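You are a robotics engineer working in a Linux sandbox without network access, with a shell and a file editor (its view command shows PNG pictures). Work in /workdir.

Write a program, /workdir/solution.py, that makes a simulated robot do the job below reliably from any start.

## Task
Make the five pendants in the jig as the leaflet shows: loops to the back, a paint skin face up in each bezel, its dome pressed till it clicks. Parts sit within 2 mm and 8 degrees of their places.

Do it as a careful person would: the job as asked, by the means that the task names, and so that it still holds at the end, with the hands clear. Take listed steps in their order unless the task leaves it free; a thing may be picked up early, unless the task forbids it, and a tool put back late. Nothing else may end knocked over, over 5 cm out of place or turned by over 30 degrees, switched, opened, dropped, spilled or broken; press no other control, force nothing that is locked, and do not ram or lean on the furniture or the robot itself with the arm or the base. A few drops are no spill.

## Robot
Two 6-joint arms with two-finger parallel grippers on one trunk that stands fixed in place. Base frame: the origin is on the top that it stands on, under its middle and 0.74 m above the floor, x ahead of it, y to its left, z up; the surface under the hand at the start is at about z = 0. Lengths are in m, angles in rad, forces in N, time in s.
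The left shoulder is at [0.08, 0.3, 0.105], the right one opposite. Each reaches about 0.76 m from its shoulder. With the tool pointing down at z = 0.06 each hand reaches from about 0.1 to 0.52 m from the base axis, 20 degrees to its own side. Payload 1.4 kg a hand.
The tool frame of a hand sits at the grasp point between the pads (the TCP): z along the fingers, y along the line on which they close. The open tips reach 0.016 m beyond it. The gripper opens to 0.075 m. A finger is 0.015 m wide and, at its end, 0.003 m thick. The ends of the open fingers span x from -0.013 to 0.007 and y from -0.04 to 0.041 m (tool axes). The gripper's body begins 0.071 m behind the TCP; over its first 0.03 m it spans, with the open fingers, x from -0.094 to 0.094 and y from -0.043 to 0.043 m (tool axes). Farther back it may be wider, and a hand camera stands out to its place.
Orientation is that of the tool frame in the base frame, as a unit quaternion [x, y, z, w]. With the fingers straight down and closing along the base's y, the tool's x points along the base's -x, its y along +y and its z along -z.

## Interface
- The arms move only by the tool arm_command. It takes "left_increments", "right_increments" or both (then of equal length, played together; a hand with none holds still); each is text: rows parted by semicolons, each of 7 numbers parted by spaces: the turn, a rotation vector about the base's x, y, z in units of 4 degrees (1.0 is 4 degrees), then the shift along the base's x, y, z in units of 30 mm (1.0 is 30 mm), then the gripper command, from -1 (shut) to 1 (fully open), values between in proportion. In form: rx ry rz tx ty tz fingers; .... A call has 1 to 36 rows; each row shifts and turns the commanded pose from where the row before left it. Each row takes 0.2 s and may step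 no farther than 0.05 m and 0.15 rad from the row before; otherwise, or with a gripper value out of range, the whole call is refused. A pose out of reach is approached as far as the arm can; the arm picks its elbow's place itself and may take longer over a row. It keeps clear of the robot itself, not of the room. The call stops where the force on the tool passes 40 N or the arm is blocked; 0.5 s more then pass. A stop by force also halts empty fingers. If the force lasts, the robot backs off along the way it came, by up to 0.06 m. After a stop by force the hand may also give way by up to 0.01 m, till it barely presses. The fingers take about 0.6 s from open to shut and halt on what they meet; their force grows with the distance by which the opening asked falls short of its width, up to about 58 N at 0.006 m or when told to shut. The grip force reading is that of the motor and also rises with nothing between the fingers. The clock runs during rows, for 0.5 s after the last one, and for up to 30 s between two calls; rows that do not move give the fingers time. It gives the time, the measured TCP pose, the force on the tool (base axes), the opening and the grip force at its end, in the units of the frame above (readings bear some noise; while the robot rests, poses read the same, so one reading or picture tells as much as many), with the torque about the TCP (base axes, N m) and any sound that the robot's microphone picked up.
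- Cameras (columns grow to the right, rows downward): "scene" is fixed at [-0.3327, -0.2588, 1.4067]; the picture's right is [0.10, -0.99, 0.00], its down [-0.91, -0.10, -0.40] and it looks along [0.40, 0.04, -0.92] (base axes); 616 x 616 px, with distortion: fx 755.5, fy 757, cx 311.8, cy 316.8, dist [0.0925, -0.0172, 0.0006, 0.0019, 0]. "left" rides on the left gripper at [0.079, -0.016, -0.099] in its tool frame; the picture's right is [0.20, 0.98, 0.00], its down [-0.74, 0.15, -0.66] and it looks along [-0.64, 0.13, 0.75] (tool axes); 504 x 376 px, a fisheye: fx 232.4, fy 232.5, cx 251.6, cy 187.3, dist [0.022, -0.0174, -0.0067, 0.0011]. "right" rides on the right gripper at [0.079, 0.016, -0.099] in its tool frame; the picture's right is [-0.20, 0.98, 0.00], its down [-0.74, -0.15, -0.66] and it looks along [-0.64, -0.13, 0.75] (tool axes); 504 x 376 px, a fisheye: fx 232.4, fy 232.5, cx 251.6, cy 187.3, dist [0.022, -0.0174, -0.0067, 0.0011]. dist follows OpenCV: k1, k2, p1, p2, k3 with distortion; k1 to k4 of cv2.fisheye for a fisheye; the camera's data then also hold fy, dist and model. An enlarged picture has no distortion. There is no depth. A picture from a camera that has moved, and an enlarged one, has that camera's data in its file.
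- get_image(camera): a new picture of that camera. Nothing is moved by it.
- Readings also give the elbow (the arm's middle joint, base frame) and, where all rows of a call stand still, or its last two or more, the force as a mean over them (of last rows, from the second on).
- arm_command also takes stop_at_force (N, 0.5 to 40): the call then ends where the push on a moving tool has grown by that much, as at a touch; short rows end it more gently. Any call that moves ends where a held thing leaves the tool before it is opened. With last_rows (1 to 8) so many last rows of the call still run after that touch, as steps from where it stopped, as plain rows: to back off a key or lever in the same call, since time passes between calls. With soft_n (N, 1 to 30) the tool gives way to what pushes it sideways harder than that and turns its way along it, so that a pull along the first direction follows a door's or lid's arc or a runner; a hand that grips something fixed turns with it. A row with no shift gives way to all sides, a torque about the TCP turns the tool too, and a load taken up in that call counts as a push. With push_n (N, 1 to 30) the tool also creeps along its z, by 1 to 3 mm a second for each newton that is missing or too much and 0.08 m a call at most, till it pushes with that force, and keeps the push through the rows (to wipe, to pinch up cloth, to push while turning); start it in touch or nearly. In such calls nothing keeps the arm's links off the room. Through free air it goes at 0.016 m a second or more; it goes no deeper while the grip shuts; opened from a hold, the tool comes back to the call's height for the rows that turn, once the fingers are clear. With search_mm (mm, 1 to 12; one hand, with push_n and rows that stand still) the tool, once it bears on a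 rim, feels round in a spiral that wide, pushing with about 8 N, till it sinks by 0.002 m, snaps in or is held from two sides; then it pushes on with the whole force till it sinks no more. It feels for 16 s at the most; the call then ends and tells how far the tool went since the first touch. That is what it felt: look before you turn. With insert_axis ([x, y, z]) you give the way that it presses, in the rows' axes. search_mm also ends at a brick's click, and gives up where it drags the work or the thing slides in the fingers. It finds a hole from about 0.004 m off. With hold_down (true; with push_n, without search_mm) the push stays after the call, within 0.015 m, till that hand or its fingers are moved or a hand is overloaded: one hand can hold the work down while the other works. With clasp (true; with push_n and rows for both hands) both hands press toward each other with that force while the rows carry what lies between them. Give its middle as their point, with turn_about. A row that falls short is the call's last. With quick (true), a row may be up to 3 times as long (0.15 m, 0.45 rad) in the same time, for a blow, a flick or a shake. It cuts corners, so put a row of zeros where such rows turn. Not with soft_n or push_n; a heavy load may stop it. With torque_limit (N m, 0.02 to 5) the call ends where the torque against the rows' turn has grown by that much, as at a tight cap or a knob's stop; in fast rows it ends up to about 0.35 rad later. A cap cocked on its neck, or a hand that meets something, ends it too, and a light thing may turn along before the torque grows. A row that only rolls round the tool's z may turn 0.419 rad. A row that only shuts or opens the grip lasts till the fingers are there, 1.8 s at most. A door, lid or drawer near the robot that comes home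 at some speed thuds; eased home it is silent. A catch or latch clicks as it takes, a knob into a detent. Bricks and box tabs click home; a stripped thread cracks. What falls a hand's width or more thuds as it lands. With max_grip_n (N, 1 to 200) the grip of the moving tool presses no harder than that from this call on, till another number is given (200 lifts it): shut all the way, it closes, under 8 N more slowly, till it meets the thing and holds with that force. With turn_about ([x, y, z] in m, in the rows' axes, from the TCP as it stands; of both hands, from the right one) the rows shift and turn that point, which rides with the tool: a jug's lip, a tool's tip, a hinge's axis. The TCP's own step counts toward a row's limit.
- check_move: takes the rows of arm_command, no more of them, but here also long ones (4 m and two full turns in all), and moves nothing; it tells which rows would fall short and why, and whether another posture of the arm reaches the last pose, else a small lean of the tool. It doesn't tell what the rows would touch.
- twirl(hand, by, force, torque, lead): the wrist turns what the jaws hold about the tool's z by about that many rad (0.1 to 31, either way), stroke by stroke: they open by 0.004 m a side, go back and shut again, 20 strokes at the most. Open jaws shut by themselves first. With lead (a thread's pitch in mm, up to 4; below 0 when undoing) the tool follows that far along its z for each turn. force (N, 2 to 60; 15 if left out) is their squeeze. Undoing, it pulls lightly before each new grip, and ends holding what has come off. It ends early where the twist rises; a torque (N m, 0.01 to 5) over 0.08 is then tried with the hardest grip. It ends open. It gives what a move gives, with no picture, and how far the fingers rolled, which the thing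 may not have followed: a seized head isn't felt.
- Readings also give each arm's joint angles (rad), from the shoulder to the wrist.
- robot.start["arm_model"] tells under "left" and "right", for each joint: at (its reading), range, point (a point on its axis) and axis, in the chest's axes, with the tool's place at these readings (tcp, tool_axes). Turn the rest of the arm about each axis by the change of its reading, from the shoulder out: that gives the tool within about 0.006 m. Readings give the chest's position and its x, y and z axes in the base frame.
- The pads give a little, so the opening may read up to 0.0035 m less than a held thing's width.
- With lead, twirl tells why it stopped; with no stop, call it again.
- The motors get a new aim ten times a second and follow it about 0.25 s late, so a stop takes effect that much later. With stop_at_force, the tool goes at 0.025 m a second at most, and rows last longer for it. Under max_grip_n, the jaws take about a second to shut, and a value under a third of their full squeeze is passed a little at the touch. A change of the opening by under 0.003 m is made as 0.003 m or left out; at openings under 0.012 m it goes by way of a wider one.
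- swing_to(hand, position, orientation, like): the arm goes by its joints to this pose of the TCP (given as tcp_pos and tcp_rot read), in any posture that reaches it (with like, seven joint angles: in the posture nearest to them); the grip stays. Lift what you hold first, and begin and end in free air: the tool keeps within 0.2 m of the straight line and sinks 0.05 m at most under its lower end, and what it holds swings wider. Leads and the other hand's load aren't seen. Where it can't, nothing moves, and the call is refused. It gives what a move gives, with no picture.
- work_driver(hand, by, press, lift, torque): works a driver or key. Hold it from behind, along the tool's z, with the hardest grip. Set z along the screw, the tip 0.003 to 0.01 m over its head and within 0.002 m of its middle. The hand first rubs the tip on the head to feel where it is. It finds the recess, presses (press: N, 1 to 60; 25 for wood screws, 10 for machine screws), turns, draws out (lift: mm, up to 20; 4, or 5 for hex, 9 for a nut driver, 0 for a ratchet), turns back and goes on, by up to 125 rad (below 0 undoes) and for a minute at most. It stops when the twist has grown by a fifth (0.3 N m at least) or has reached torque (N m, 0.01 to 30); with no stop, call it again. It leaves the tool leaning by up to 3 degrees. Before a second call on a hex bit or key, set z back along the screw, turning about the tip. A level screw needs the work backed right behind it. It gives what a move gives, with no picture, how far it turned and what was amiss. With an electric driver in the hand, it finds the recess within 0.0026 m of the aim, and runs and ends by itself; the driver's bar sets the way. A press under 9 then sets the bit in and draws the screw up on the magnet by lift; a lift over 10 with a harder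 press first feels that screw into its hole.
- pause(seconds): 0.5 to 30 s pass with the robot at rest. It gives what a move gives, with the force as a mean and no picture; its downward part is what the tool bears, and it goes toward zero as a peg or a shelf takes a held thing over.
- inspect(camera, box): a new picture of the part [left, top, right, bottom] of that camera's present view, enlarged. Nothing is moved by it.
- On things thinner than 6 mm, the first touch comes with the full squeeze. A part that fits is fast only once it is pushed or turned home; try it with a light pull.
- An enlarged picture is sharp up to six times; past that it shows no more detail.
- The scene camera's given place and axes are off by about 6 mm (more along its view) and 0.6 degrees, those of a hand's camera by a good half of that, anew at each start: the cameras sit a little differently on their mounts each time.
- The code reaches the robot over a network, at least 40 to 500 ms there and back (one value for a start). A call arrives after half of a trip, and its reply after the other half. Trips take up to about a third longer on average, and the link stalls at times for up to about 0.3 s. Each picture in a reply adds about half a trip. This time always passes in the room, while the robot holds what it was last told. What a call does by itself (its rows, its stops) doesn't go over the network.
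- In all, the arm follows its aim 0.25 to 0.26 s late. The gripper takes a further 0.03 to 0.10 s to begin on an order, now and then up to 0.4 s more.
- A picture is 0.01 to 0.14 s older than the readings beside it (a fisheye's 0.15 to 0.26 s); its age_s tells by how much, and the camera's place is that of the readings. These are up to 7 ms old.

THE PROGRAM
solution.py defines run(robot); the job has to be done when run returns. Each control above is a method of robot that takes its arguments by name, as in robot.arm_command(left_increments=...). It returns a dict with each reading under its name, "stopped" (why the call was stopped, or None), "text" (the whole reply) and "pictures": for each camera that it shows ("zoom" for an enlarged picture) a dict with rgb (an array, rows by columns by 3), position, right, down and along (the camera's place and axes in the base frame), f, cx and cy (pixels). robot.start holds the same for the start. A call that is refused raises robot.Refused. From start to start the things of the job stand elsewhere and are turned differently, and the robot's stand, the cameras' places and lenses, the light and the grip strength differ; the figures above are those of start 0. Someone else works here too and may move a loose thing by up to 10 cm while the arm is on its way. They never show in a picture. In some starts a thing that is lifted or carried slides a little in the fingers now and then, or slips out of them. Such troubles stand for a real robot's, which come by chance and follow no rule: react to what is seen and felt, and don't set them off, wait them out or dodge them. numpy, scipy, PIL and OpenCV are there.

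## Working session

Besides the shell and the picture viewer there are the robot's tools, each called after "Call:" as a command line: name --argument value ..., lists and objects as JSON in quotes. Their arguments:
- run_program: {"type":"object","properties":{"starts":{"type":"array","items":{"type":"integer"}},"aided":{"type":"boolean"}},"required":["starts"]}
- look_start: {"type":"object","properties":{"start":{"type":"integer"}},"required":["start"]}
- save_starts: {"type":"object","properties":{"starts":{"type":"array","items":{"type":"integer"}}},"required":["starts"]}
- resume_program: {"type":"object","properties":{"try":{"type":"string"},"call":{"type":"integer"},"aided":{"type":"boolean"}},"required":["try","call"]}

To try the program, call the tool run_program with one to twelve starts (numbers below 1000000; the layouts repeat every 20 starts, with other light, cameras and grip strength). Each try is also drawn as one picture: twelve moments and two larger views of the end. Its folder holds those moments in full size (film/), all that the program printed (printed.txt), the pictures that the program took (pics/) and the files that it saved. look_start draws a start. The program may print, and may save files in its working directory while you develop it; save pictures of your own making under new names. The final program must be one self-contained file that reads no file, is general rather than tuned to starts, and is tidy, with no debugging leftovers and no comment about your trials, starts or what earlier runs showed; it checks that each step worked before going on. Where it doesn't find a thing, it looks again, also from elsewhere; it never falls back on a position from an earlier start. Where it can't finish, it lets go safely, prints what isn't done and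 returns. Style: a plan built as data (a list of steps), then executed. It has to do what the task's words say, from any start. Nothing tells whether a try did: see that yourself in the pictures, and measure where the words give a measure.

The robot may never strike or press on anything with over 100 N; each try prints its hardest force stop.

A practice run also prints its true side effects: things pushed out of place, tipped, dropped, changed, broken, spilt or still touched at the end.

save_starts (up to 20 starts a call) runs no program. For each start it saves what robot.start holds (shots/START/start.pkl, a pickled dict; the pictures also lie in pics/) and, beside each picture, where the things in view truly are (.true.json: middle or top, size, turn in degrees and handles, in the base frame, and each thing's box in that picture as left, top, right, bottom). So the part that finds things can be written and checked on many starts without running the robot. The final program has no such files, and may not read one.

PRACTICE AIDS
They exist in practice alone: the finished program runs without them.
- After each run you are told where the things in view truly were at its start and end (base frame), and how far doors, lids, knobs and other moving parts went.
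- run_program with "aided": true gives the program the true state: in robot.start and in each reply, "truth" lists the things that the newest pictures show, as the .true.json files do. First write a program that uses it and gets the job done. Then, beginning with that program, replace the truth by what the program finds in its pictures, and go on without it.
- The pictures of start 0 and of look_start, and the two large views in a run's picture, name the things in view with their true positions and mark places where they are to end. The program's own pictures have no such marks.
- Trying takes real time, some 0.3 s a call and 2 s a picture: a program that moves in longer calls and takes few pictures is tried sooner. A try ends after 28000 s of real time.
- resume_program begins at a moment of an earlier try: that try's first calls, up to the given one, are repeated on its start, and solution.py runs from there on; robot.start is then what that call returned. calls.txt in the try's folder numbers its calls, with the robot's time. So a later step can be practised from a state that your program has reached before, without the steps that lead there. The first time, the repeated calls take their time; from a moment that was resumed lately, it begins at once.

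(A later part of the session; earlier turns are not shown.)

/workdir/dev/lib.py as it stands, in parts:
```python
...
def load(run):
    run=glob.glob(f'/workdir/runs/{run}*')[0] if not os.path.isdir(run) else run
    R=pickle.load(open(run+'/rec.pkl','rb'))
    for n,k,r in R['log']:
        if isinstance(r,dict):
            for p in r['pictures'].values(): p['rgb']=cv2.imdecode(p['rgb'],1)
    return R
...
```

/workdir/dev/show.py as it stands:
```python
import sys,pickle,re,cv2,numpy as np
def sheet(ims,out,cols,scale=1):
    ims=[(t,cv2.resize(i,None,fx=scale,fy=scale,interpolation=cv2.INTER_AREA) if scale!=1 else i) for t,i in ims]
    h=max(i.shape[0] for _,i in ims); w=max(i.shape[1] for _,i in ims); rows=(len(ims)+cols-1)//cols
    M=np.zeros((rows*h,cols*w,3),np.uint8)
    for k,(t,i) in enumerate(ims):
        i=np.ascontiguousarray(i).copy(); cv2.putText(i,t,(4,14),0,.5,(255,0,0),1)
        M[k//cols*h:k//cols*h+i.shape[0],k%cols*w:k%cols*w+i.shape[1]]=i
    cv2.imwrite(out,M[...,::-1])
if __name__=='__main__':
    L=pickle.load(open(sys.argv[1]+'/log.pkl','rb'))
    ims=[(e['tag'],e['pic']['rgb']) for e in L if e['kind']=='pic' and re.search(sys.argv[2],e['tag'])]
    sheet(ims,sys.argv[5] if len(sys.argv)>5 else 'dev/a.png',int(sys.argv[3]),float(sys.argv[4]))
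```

```bash
cd /workdir/dev; cat trace.py; cat lib.py; cat t.sh; cat v.py
```

```text
# ---- dev trace hooks
def _instrument(G,index,say):
    import sys,zlib
    TR=[]; ctx={}; inv=G['inv']; untwist=G['untwist']
    def six(T): d=untwist(T); return '[%5.1f %5.1f %5.1f | %6.2f %6.2f %6.2f]'%(*(d[:3]*57.2958),*(d[3:]*1000))
    def mname(m):
        for k in G['HEIGHTS']:
            for s in ('ROUND','OVAL','SQUARE'):
                for fl in (False,True):
                    if m is G['part_model'](k,G[s],fl): return s.lower()[:2]+'-'+k+'^'*fl
        return next((n for n,v in G.items() if v is m),'other')
    def caller(fr):
        while fr.f_code.co_name in ('locate','measure_sides','<listcomp>'): fr=fr.f_back
        return fr.f_code.co_name
    f0=G['fit']
    def fit_(p,m,guess,sigma,reach,start=None,**k):
        f=f0(p,m,guess,sigma,reach,start,**k); who=sys._getframe(1).f_code.co_name
        if who in('upright','aslant'): who='measure'
        TR.append(dict(i=index(),camera=p.camera,hidden=zlib.compress(p.hidden.tobytes(),1),name=mname(m),guess=guess,pose=f.pose,support=f.support,count=f.count,who=who,sigma=sigma))
        if who not in ('sightings','<genexpr>','notice_fixture','measure','seek'): say('   fit',mname(m),'%.2f/%d'%(f.support,f.count),six(inv(guess)@f.pose),who)
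        return f
    G['fit']=fit_
    A=G['Arm']; l0=A.lower
    def lower(s,goal,*a,**k):
        l0(s,goal,*a,**k); say('lower',s.side[0],(goal[:3,3]*1000).round(1),six(inv(goal)@s.hand),'lag',(s.lag*1000).round(0).astype(int))
    A.lower=lower
    w0=G['within']
    def within(h,g,*a):
        r=w0(h,g,*a); say('within',six(inv(g)@h),r); return r
    G['within']=within
    p0=A.play
    def play(s,poses,**k):
        r=p0(s,poses,**k); extra=[l for l in r['text'].split('\n') if not G['re'].match(r'(time_s|left_|right_|chest|\w+ joints allow)',l)]
        if extra or k: say('play',k,'w %.1f'%(s.opening*1000),'F',r[s.side+'_contact_force'],'z %.1f'%(s.hand[2,3]*1000),(r['stopped'] or '')[:70],' | '.join(e for e in extra if not e.startswith('stopped'))[:200])
        return r
    A.play=play
    W=G['Worker']; m0=W.measure
    def measure(s,picture,part,guess,*a,**k):
        n=len(TR); r=m0(s,picture,part,guess,*a,**k); T=[t for t in TR[n:] if t['name'][2]=='-'] or TR[n:]
        b=min(T,key=lambda t:abs(t['pose']-r.pose)[:3,3].sum()) if r.count else max(T,key=lambda t:t['support']); b['chosen']=True; fr=sys._getframe(1)
        say('   locate',b['name'],r.support>G['LIKELY'],'%.2f/%d'%(r.support,r.count),'x%d'%len(T),six(inv(guess)@r.pose),caller(fr),'tilt %.0f z %.1f'%(G['tilt_of'](r.pose)*57.3,r.pose[2,3]*1000)); return r
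    W.measure=measure
    F=G['Fixture']; k0=F.seek
    def seek(s,*a):
        n=len(TR); r=k0(s,*a); say('   fit',mname(s.model),'%.2f/%d'%(r.support,r.count),'x%d'%(len(TR)-n),six(inv(s.place)@r.pose) if r.count else '','register'); return r
    F.seek=seek
    n0=W.notice
    def notice(s,*a,**k):
        m=[p for p in s.parts if p.missing]; n0(s,*a,**k); ctx['w']=s
        for p in m:
            if not p.missing: say('   noticed',p.name+'^'*p.flipped,(p.place[:3,3]*1000).round(),round(G['yaw_of'](p.place)*57.3),sys._getframe(1).f_code.co_name)
    W.notice=notice
    c0=W.choose
    def choose(s,part):
        c=c0(s,part); say('choose',part.name+'^'*part.flipped,'None' if c is None else '%s turn %.0f lean %d spare %.1f tips %.1f cost %.1f spin %.0f %s'%(c.arm.side,c.grip.turn*57.3,c.grip.lean,c.grip.spare*1000,c.grip.hand[2,3]*1000,c.grip.cost,c.spin*57.3,'seat' if c.post is None else 'POST')); return c
    W.choose=choose
    for n in ('approach','pick','put','is_seated','look_over','look_from_scene','tuck','set_aside','turn_over','visit','press'):
        def mk(n,f):
            def g(s,*a,**k):
                ctx['w']=s; say('==',n,*[getattr(x,'name',getattr(x,'side','')) if getattr(x,'ndim',0)<2 else (x[:2,3]*1000).round() for x in a]); r=f(s,*a,**k)
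                if n=='is_seated': say('   ->',r,six(inv(s.seat(a[1]))@a[1].place))
                return r
            return g
        setattr(W,n,mk(n,getattr(W,n)))
    return TR,ctx
import sys,glob,pickle,json,time,os; sys.path.insert(0,'/workdir/dev')
for _f in sorted(glob.glob('/workdir/src/*.py')): exec(compile(open(_f).read(),_f,'exec'))
from show import sheet
def draw(p,items,k=1,mask=True):
    im=p.rgb.copy()
    if mask: im[p.hidden>0]=im[p.hidden>0]*[.8,.8,1]+[0,0,30]
    im=cv2.resize(np.clip(im,0,255).astype(np.uint8),None,fx=k,fy=k,interpolation=cv2.INTER_CUBIC)
    for n,(m,T) in enumerate(items):
        for u in seen_edges(p,m,T)[1]: cv2.circle(im,tuple(((u+.5)*k).astype(int).tolist()),0 if k<2 else 1,[(0,255,255),(255,0,0),(0,255,0),(255,0,255)][n%4],-1)
    return im
def six(T): d=untwist(T); return '[%5.1f %5.1f %5.1f | %6.2f %6.2f %6.2f]'%(*(d[:3]/DEG),*(d[3:]/MM))
def load(run):
    run=glob.glob(f'/workdir/runs/{run}*')[0] if not os.path.isdir(run) else run
    R=pickle.load(open(run+'/rec.pkl','rb'))
    for n,k,r in R['log']:
        if isinstance(r,dict):
            for p in r['pictures'].values(): p['rgb']=cv2.imdecode(p['rgb'],1)
    return R
def pics(R): return [(i,k['camera'],list(r['pictures'].values())[0]) for i,(n,k,r) in enumerate(R['log']) if isinstance(r,dict) and r['pictures']]
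import zlib
def raw(run): return pickle.load(open(glob.glob(f'/workdir/runs/{run}*')[0]+'/rec.pkl','rb'))
def picture_of(R,i,t=None):
    d=dict(list(R['log'][i][2]['pictures'].values())[0]); d['rgb']=cv2.imdecode(d['rgb'],1); p=Picture(d)
    if t: p.camera=t['camera']; p.hidden=np.frombuffer(zlib.decompress(t['hidden']),np.uint8).reshape(p.hidden.shape).copy()
    return p
def fits(run): return pickle.load(open(f'/workdir/runs/{run}/fits.pkl','rb'))
SH={'ro':ROUND,'ov':OVAL,'sq':SQUARE}
#!/bin/bash
# t.sh RUN lo hi: part of a trace
awk -v a=$2 -v b=$3 '$1>=a && $1<=b' /workdir/runs/$1/trace.txt | sed 's/  */ /g' | cut -c1-${4:-150}
"""v.py RUN i,j,.. [cols scale]: pictures of these calls with the best fits saved by replay.py"""
from lib import *
run=sys.argv[1]; idx=[int(x) for x in sys.argv[2].split(',')]; cols=int(sys.argv[3]) if sys.argv[3:] else 4; scale=float(sys.argv[4]) if sys.argv[4:] else .75
R=pickle.load(open(glob.glob(f'/workdir/runs/{run}*')[0]+'/rec.pkl','rb')); TR=fits(run) if os.path.exists(f'/workdir/runs/{run}/fits.pkl') else []
S={'ro':ROUND,'ov':OVAL,'sq':SQUARE}; ims=[]
for i in idx:
    d=dict(list(R['log'][i][2]['pictures'].values())[0]); d['rgb']=cv2.imdecode(d['rgb'],1); p=Picture(d); im=d['rgb'].copy(); best={}
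    for t in TR:
        if t['i']==i and t['name'][2]=='-' and t['support']>best.get(t['name'],{'support':0})['support']+.04: best[t['name']]=t
    for t in TR:
        if t['i']==i and t.get('chosen'): best[t['name']]=t
    for n,t in enumerate(best.values()):
        p.camera=t['camera']; p.hidden=np.frombuffer(zlib.decompress(t['hidden']),np.uint8).reshape(p.hidden.shape)
        if 'raw' not in sys.argv:
          for u in seen_edges(p,part_model(t['name'][3:].strip('^'),S[t['name'][:2]],t['name'][-1]=='^'),t['pose'])[1]: cv2.circle(im,tuple((u+.5).astype(int).tolist()),1,[(0,255,255),(255,0,0),(0,255,0)][n%3],-1)
    ims.append((str(i),im))
sheet(ims,'/workdir/dev/a.png',cols,scale)
```

```bash
cd /workdir/dev; ./t.sh 036_start58 1140 1260 170 | grep -v "^[0-9]* lower" | head -120
```

```text
1140 fit JIG 0.99/82 [ 0.2 0.0 -0.0 | -0.45 1.40 -0.37] view_nest
1140 fit ro-bezel 0.88/170 [ -0.0 0.0 -0.2 | 0.13 0.07 -0.06] look_at_nest
1142 fit JIG 1.00/77 [ 0.0 0.0 -0.1 | -0.52 -0.14 0.11] view_nest
1142 fit ro-bezel 0.85/149 [ -0.0 0.0 -0.1 | -0.01 -0.01 -0.07] look_at_nest
1142 within [ 0.2 0.1 0.1 | -0.02 0.19 -0.19] True
1143 play {'stop_at_force': 28} w 0.0 F [0.4, 0.0, -0.4] z 33.2 stopped in row 18 (right hand): the force on the tool changed by as mu 
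1144 PRINT To press the clear round dome: the clear round dome did not click.
1145 == visit clear round dome
1148 fit JIG_AND_PLATE 0.88/624 x1 [ -0.4 0.3 0.2 | 0.10 -1.80 -0.47] register
1148 == is_seated right clear round dome 
1149 fit JIG 0.99/91 [ 0.3 -0.3 -0.1 | 0.13 0.42 -0.08] view_nest
1149 fit ro-bezel 0.87/228 [ -0.1 0.0 0.4 | -0.19 -0.05 -0.07] look_at_nest
1149 locate ro-dome False 0.00/0 x28 [ 0.0 0.0 -0.0 | 0.00 0.00 0.00] is_seated tilt 0 z 20.9
1149 -> False [ 0.1 -0.0 -0.0 | 0.00 -0.00 0.00]
1149 == tuck clear round dome 
1151 fit JIG_AND_PLATE 0.88/606 x1 [ -0.1 -0.1 0.0 | -0.22 0.06 0.53] register
1153 fit JIG 1.00/62 [ 0.1 -0.2 -0.1 | -0.00 0.17 -0.51] view_nest
1153 fit ro-bezel 0.84/232 [ -0.2 0.0 -0.0 | 0.00 -0.08 -0.07] look_at_nest
1153 within [ -0.1 0.3 0.1 | 0.54 -0.71 -0.28] True
1155 fit JIG 1.00/53 [ 0.1 -0.1 0.0 | -0.16 -0.10 0.22] view_nest
1155 fit ro-bezel 0.80/233 [ -0.2 -0.0 0.0 | 0.00 -0.04 -0.08] look_at_nest
1155 within [ 0.2 -0.0 0.0 | 0.36 0.69 0.58] False
1157 fit JIG 1.00/56 [ 0.1 -0.0 0.0 | 0.00 -0.05 0.20] view_nest
1157 fit ro-bezel 0.81/233 [ -0.2 -0.0 -0.0 | -0.01 -0.01 -0.07] look_at_nest
1157 within [ -0.2 -0.2 0.0 | -0.37 -0.71 -0.42] False
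1159 fit JIG 1.00/53 [ -0.1 0.1 0.0 | 0.04 0.25 -0.23] view_nest
1159 fit ro-bezel 0.82/233 [ -0.2 -0.0 0.1 | 0.01 0.00 -0.08] look_at_nest
1159 within [ 0.1 0.2 -0.1 | 0.21 0.65 -0.31] False
1161 fit JIG 1.00/54 [ -0.0 -0.1 -0.0 | -0.00 -0.36 0.08] view_nest
1161 fit ro-bezel 0.82/233 [ -0.2 0.0 0.0 | 0.01 0.01 -0.09] look_at_nest
1161 within [ 0.0 -0.1 -0.3 | -0.05 -0.28 -0.23] True
1162 play {'max_grip_n': 15} w 40.2 F [-0.1, 0.1, -0.3] z 25.1 
1163 play {'max_grip_n': 15} w 52.3 F [-0.2, 0.1, -0.3] z 25.1 
1164 == is_seated right clear round dome 
1165 fit JIG 1.00/62 [ -0.1 0.2 -0.0 | 0.06 -0.35 0.49] view_nest
1165 fit ro-bezel 0.88/232 [ -0.2 0.0 0.4 | 0.67 -0.07 -0.07] look_at_nest
1165 locate ro-dome False 0.00/0 x28 [ 0.0 0.0 -0.0 | 0.00 0.00 0.00] is_seated tilt 0 z 20.9
1165 -> False [ 0.2 -0.0 -0.5 | -0.68 0.19 0.00]
1165 == tuck clear round dome 
1168 fit JIG_AND_PLATE 0.86/598 x1 [ 0.2 0.6 0.1 | -1.96 5.04 0.42] register
1170 fit JIG 0.93/136 [ 0.0 -0.2 -0.1 | 0.06 -0.15 0.39] view_nest
1170 fit ro-bezel 0.90/229 [ 0.0 -0.0 -1.4 | 0.38 0.38 -0.01] look_at_nest
1170 within [ 0.1 -0.2 1.4 | 0.03 0.92 1.52] True
1172 fit JIG 0.92/126 [ 0.2 0.1 -0.0 | -0.06 -0.21 -0.21] view_nest
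1172 fit ro-bezel 0.84/229 [ -0.0 -0.0 -0.3 | 0.01 -0.05 -0.02] look_at_nest
1172 within [ 0.2 0.1 0.4 | 0.25 0.44 1.52] False
1174 fit JIG 0.93/130 [ -0.2 -0.1 -0.0 | -0.22 -0.56 0.03] view_nest
1174 fit ro-bezel 0.81/230 [ -0.0 -0.0 -0.0 | 0.02 -0.01 -0.03] look_at_nest
1174 within [ 0.1 -0.1 -0.0 | 0.16 0.46 -0.08] True
1175 play {'max_grip_n': 15} w 40.2 F [-0.1, 0.8, 1.0] z 24.0 
1176 play {'max_grip_n': 15} w 52.3 F [-0.2, 0.0, 0.5] z 24.0 
1177 == is_seated right clear round dome 
1178 fit JIG 0.93/121 [ -0.1 0.1 0.0 | 0.85 0.27 0.45] view_nest
1178 fit ro-bezel 0.87/229 [ 0.0 -0.0 -0.4 | -0.57 0.64 0.02] look_at_nest
1178 -> True [ -0.0 0.0 0.0 | 0.00 -0.00 -0.00]
1179 play {'max_grip_n': 15} w 0.0 F [0.5, 1.4, -0.6] z 42.8 
1182 fit JIG_AND_PLATE 0.90/612 x1 [ -0.2 0.0 0.2 | 1.63 -4.36 -1.43] register
1183 fit JIG 0.98/94 [ 0.1 -0.4 -0.1 | 0.13 0.50 -0.34] view_nest
1183 fit ro-bezel 0.88/161 [ -0.1 0.0 1.1 | -0.42 -0.23 -0.10] look_at_nest
1185 fit JIG 0.98/89 [ -0.0 -0.0 -0.0 | -0.26 -0.45 0.01] view_nest
1185 fit ro-bezel 0.91/142 [ -0.0 0.0 0.0 | 0.02 -0.02 -0.10] look_at_nest
1185 within [ -0.1 -0.1 0.1 | -0.19 -0.05 -0.14] True
1186 play {'stop_at_force': 36} w 0.0 F [-0.1, -0.7, 0.9] z 32.6 stopped in row 23 (right hand): the force on the tool changed by as mu 
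1187 PRINT To press the clear round dome: the clear round dome did not click.
1188 == visit clear round dome
1191 fit JIG_AND_PLATE 0.88/669 x1 [ -0.1 0.4 0.2 | 0.11 1.81 0.72] register
1191 == is_seated right clear round dome 
1192 fit JIG 1.00/82 [ 0.2 -0.2 -0.1 | -0.05 0.23 -0.01] view_nest
1192 fit ro-bezel 0.88/229 [ -0.2 -0.0 -0.4 | 0.61 -0.81 -0.11] look_at_nest
1192 locate ro-dome False 0.00/0 x28 [ 0.0 0.0 -0.0 | 0.00 0.00 0.00] is_seated tilt 0 z 20.9
1192 -> False [ 0.2 0.0 -0.0 | -0.00 -0.00 0.00]
1192 == tuck clear round dome 
1195 fit JIG_AND_PLATE 0.89/617 x1 [ -0.3 -0.2 -0.0 | -0.11 -1.81 -0.39] register
1197 fit JIG 0.99/67 [ 0.2 -0.3 -0.1 | -0.07 0.36 0.14] view_nest
1197 fit ro-bezel 0.87/232 [ -0.2 -0.0 0.5 | -0.19 -0.09 -0.09] look_at_nest
1197 within [ -0.1 0.2 -0.4 | -0.03 0.59 1.49] True
1199 fit JIG 1.00/56 [ 0.0 0.0 -0.1 | -0.37 -0.33 -0.33] view_nest
1199 fit ro-bezel 0.85/233 [ -0.2 0.0 0.0 | -0.02 -0.04 -0.08] look_at_nest
1199 within [ 0.2 0.1 0.1 | -0.70 1.32 0.22] False
1201 fit JIG 1.00/53 [ 0.1 0.0 0.1 | 0.02 0.29 0.12] view_nest
1201 fit ro-bezel 0.85/233 [ -0.2 -0.0 -0.1 | 0.02 -0.00 -0.08] look_at_nest
1201 within [ -0.0 -0.1 0.1 | 0.44 0.78 0.56] False
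1203 fit JIG 1.00/51 [ -0.0 -0.1 -0.1 | -0.07 -0.06 0.09] view_nest
1203 fit ro-bezel 0.87/233 [ -0.2 -0.0 0.0 | -0.03 -0.01 -0.08] look_at_nest
1203 within [ 0.1 -0.0 -0.3 | -0.39 -0.16 0.25] True
1204 play {'max_grip_n': 15} w 39.8 F [-0.4, 1.0, 0.4] z 24.6 
1205 play {'max_grip_n': 15} w 51.9 F [-0.5, -0.5, 1.1] z 24.3 
1206 == is_seated right clear round dome 
1207 fit JIG 0.98/60 [ -0.0 0.1 -0.0 | 0.68 -0.09 0.29] view_nest
1207 fit ro-bezel 0.74/232 [ -0.1 0.0 0.2 | 0.09 0.29 -0.05] look_at_nest
1207 -> True [ -0.0 0.0 -0.0 | -0.00 0.00 0.00]
1207 == tuck clear round dome 
1210 fit JIG_AND_PLATE 0.86/600 x1 [ 0.0 0.5 0.1 | -2.09 4.48 0.61] register
1212 fit JIG 0.92/122 [ 0.1 -0.1 -0.1 | -0.09 -0.31 0.33] view_nest
1212 fit ro-bezel 0.76/229 [ -0.1 -0.0 -0.9 | 0.35 0.27 -0.07] look_at_nest
1212 within [ -0.1 0.2 1.0 | 0.11 0.26 -0.03] True
1214 fit JIG 0.89/113 [ 0.1 0.2 -0.0 | -0.14 -0.41 -0.23] view_nest
1214 fit ro-bezel 0.72/230 [ -0.1 -0.1 -1.3 | 0.04 -0.03 -0.07] look_at_nest
1214 within [ 0.0 -0.1 1.5 | 0.91 1.52 0.21] False
1216 fit JIG 0.87/108 [ 0.0 -0.0 0.1 | -0.18 -0.09 0.11] view_nest
1216 fit ro-bezel 0.73/230 [ -0.1 -0.1 -0.4 | -0.01 -0.01 -0.08] look_at_nest
1216 within [ 0.0 -0.4 0.5 | 1.26 0.31 0.04] False
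1218 fit JIG 0.91/103 [ 0.0 -0.1 0.1 | 0.03 0.38 -0.32] view_nest
1218 fit ro-bezel 0.74/231 [ -0.1 -0.1 -0.6 | 0.01 0.02 -0.05] look_at_nest
1218 within [ 0.1 0.0 0.7 | -0.24 -0.03 0.17] True
1219 play {'max_grip_n': 15} w 39.8 F [-0.8, -0.5, 0.2] z 25.0 
1220 play {'max_grip_n': 15} w 51.5 F [-0.5, 0.7, -0.1] z 24.8 
1222 play {'max_grip_n': 15} w 0.0 F [-0.1, -0.7, -0.1] z 43.1 
1225 fit JIG_AND_PLATE 0.90/599 x1 [ -0.4 0.0 0.1 | 2.06 -4.90 -0.55] register
1226 fit JIG 0.99/91 [ 0.1 -0.4 -0.1 | 0.17 0.54 -0.41] view_nest
1226 fit ro-bezel 0.85/150 [ -0.0 0.0 -0.0 | -1.05 -0.08 -0.08] look_at_nest
1228 fit JIG 0.98/83 [ 0.1 -0.1 -0.0 | 0.09 -0.11 -0.12] view_nest
1228 fit ro-bezel 0.83/143 [ -0.0 0.0 -0.0 | -0.01 -0.05 -0.07] look_at_nest
1228 within [ -0.0 0.1 -0.1 | -1.27 0.76 0.53] False
1230 fit JIG 0.99/84 [ -0.0 -0.0 -0.0 | -0.32 -0.31 0.07] view_nest
1230 fit ro-bezel 0.84/143 [ -0.0 0.0 -0.0 | 0.01 -0.00 -0.07] look_at_nest
1230 within [ 0.0 0.1 0.0 | -0.41 0.49 0.56] True
1231 play {'stop_at_force': 36} w 0.0 F [0.5, 0.3, 0.9] z 33.0 stopped in row 23 (right hand): the force on the tool changed by as mu 
1232 PRINT To press the clear round dome: the clear round dome did not click.
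1233 == visit gold round bezel
```

```bash
cd /workdir/dev; ./t.sh 036_start58 1158 1163 170 | grep -E "lower|play"; ./t.sh 036_start58 1172 1176 170 | grep -E "lower|play"; echo; ./t.sh 034_start58 1 200 170 | grep -B4 -E "max_grip" | grep -E "lower|play" | head -40
```

```text
1158 lower r [231.1 33.4 27.5] [ 0.0 0.2 -0.0 | 0.28 0.87 -0.46] lag [-9 -2 10 7 -6 -7]
1160 lower r [231.3 33.3 27.5] [ -0.0 -0.2 -0.3 | -0.08 -0.58 -0.20] lag [-10 -3 10 6 -7 -11]
1162 play {'max_grip_n': 15} w 40.2 F [-0.1, 0.1, -0.3] z 25.1 
1163 play {'max_grip_n': 15} w 52.3 F [-0.2, 0.1, -0.3] z 25.1 
1173 lower r [235.5 33.8 27.5] [ 0.0 0.1 -0.0 | -0.37 0.68 -0.07] lag [-2 8 0 17 12 -1]
1175 play {'max_grip_n': 15} w 40.2 F [-0.1, 0.8, 1.0] z 24.0 
1176 play {'max_grip_n': 15} w 52.3 F [-0.2, 0.0, 0.5] z 24.0 

24 lower l [274.6 148.1 17.7] [ 0.2 0.3 -0.1 | -0.19 1.30 -0.31] lag [-3 9 7 -8 8 -4]
26 play {'max_grip_n': 15} w 40.6 F [-0.2, 0.2, 2.0] z 15.9 
35 lower l [ 219.9 -113.3 23.5] [ -0.0 -0.1 0.1 | -0.07 0.03 -0.66] lag [ -4 13 5 -10 8 -6]
37 play {'max_grip_n': 15} w 52.3 F [-0.5, 0.5, -0.1] z 23.1 
48 lower l [201.1 169.1 17.8] [ -0.0 -0.0 0.0 | 0.15 0.12 -0.82] lag [ -3 10 7 -11 9 -4]
50 play {'max_grip_n': 15} w 40.2 F [0.0, -0.4, 2.2] z 16.9 
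61 lower l [223.9 15.2 22.6] [ 0.0 0.2 -0.2 | -0.48 -0.36 0.18] lag [-2 14 5 -9 9 -5]
63 play {'max_grip_n': 15} w 52.3 F [0.3, 0.3, 0.1] z 22.5 
74 lower l [223.8 242.3 19.1] [ -0.1 0.2 -0.1 | -0.88 0.36 -0.19] lag [ 1 12 7 -15 10 -3]
76 play {'max_grip_n': 15} w 37.4 F [0.0, -0.4, 0.3] z 18.2 
87 lower l [286.8 -13. 22.4] [ -0.0 0.0 0.0 | -0.13 -0.20 -0.59] lag [-3 13 3 -8 8 -8]
89 play {'max_grip_n': 15} w 49.5 F [-0.5, 0.2, 0.2] z 21.5 
101 lower l [246.6 317. 18.4] [ -0.0 -0.0 0.2 | 0.93 0.21 0.11] lag [ 0 8 9 -12 8 -3]
103 play {'max_grip_n': 15} w 37.4 F [0.4, 0.4, 1.0] z 16.8 
114 lower l [284.7 -82.4 22.7] [ 0.3 -0.2 -0.2 | 0.20 0.05 0.97] lag [ -3 11 5 -10 10 -9]
116 play {'max_grip_n': 15} w 49.5 F [-0.3, 0.1, 1.0] z 22.9 
127 lower l [265.6 390.2 18. ] [ -0.4 -0.1 0.2 | -0.07 -0.79 -0.23] lag [ -1 7 10 -13 8 -5]
129 play {'max_grip_n': 15} w 34.7 F [-0.1, -0.9, 0.4] z 16.2 
138 lower l [220.7 -49.5 22.2] [ 0.4 -0.2 -0.1 | 0.16 0.40 0.56] lag [-3 15 4 -8 7 -7]
140 play {'max_grip_n': 15} w 46.8 F [-0.6, -0.7, 0.7] z 21.2 
150 lower r [ 307.7 -265.7 14.3] [ -0.0 0.0 -0.0 | -0.26 0.24 -0.70] lag [ -2 9 10 -13 8 -7]
152 play {'max_grip_n': 15} w 34.7 F [0.1, -0.2, -0.8] z 12.4 
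165 play {'max_grip_n': 15} w 46.8 F [-1.0, 0.3, -0.4] z 24.5 
182 lower l [295.4 222.1 14.9] [ 0.2 0.1 -0.1 | -0.55 -0.06 0.08] lag [ -2 13 8 -14 8 -5]
184 play {'max_grip_n': 15} w 32.4 F [-0.2, -0.3, 0.4] z 13.6 
199 play {'max_grip_n': 15} w 44.5 F [-1.0, 0.2, 0.6] z 25.3 
```

```bash
cd /workdir/dev; cat > sink.py <<'EOF'
import glob,pickle,re,sys,numpy as np
rows=[]
for run in sorted(glob.glob('/workdir/runs/02[46]_*')+glob.glob('/workdir/runs/034_*')):
    R=pickle.load(open(run+'/rec.pkl','rb')); last={}
    for i,(n,k,r) in enumerate(R['log']):
        if not isinstance(r,dict): continue
        for s in('left','right'):
            if s+'_tcp_pos' not in r: continue
            z=r[s+'_tcp_pos'][2]; w=r[s+'_width']
            if n=='arm_command' and s+'_increments' in k and 'max_grip_n' in k and s in last:
                rows.append(((z-last[s][0])*1000,(w-last[s][1])*1000,w*1000,r[s+'_tcp_pos'][0],last[s][2]))
            last[s]=(z,w,(z-last[s][0])*1000 if s in last and n=='inspect' else 0)
a=np.array(rows)
for lab,m in(('shut on part',(a[:,1]<-3)&(a[:,2]>20)),('shut on air',a[:,2]<5),('open',a[:,1]>3)):
    print(lab,m.sum(),np.percentile(a[m,0],[2,10,50,90,98]).round(2),'creep in look',np.percentile(a[m,4],[10,50,90]).round(2))
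EOF
python3 sink.py
```

```text
shut on part 190 [-3.44 -2.61 -1.45 -0.3  -0.1 ] creep in look [0. 0. 0.]
shut on air 59 [0.13 0.6  1.8  2.8  3.27] creep in look [0. 0. 0.]
open 182 [-2.04 -1.19 -0.5  -0.1   0.04] creep in look [0. 0. 0.]
```

```bash
cd /workdir/runs; for f in $(ls */trace.txt); do n=$(grep -c "== tuck" $f); if [ $n -gt 0 ]; then echo "## $f"; awk '/== tuck/{t=1; printf "%s %s %s %s:", $1,$4,$5,$6} t&&/max_grip/&&!g{g=1; for(i=1;i<=NF;i++) if($i=="w") printf " w %s z %s", $(i+1), $NF} t&&/->|PRINT/{print " ",$2,$3; t=0; g=0}' $f; fi; done | head -70
```

```text
## 036_start58/trace.txt
1149 clear round dome: w 40.2 z 25.1  -> False
1165 clear round dome: w 40.2 z 24.0  -> True
1192 clear round dome: w 39.8 z 24.6  -> True
1207 clear round dome: w 39.8 z 25.0  PRINT To
```

```bash
cd /workdir; ls runs | sed 's/_start.*//' | uniq -c | tr '\n' ' '
```

```text
      4 018       3 019       6 020       1 021       4 022       4 023       4 024       3 025       6 026       1 027       1 028       1 029       1 030       1 031       2 032       2 033       2 034       2 035       2 036       2 037 
```

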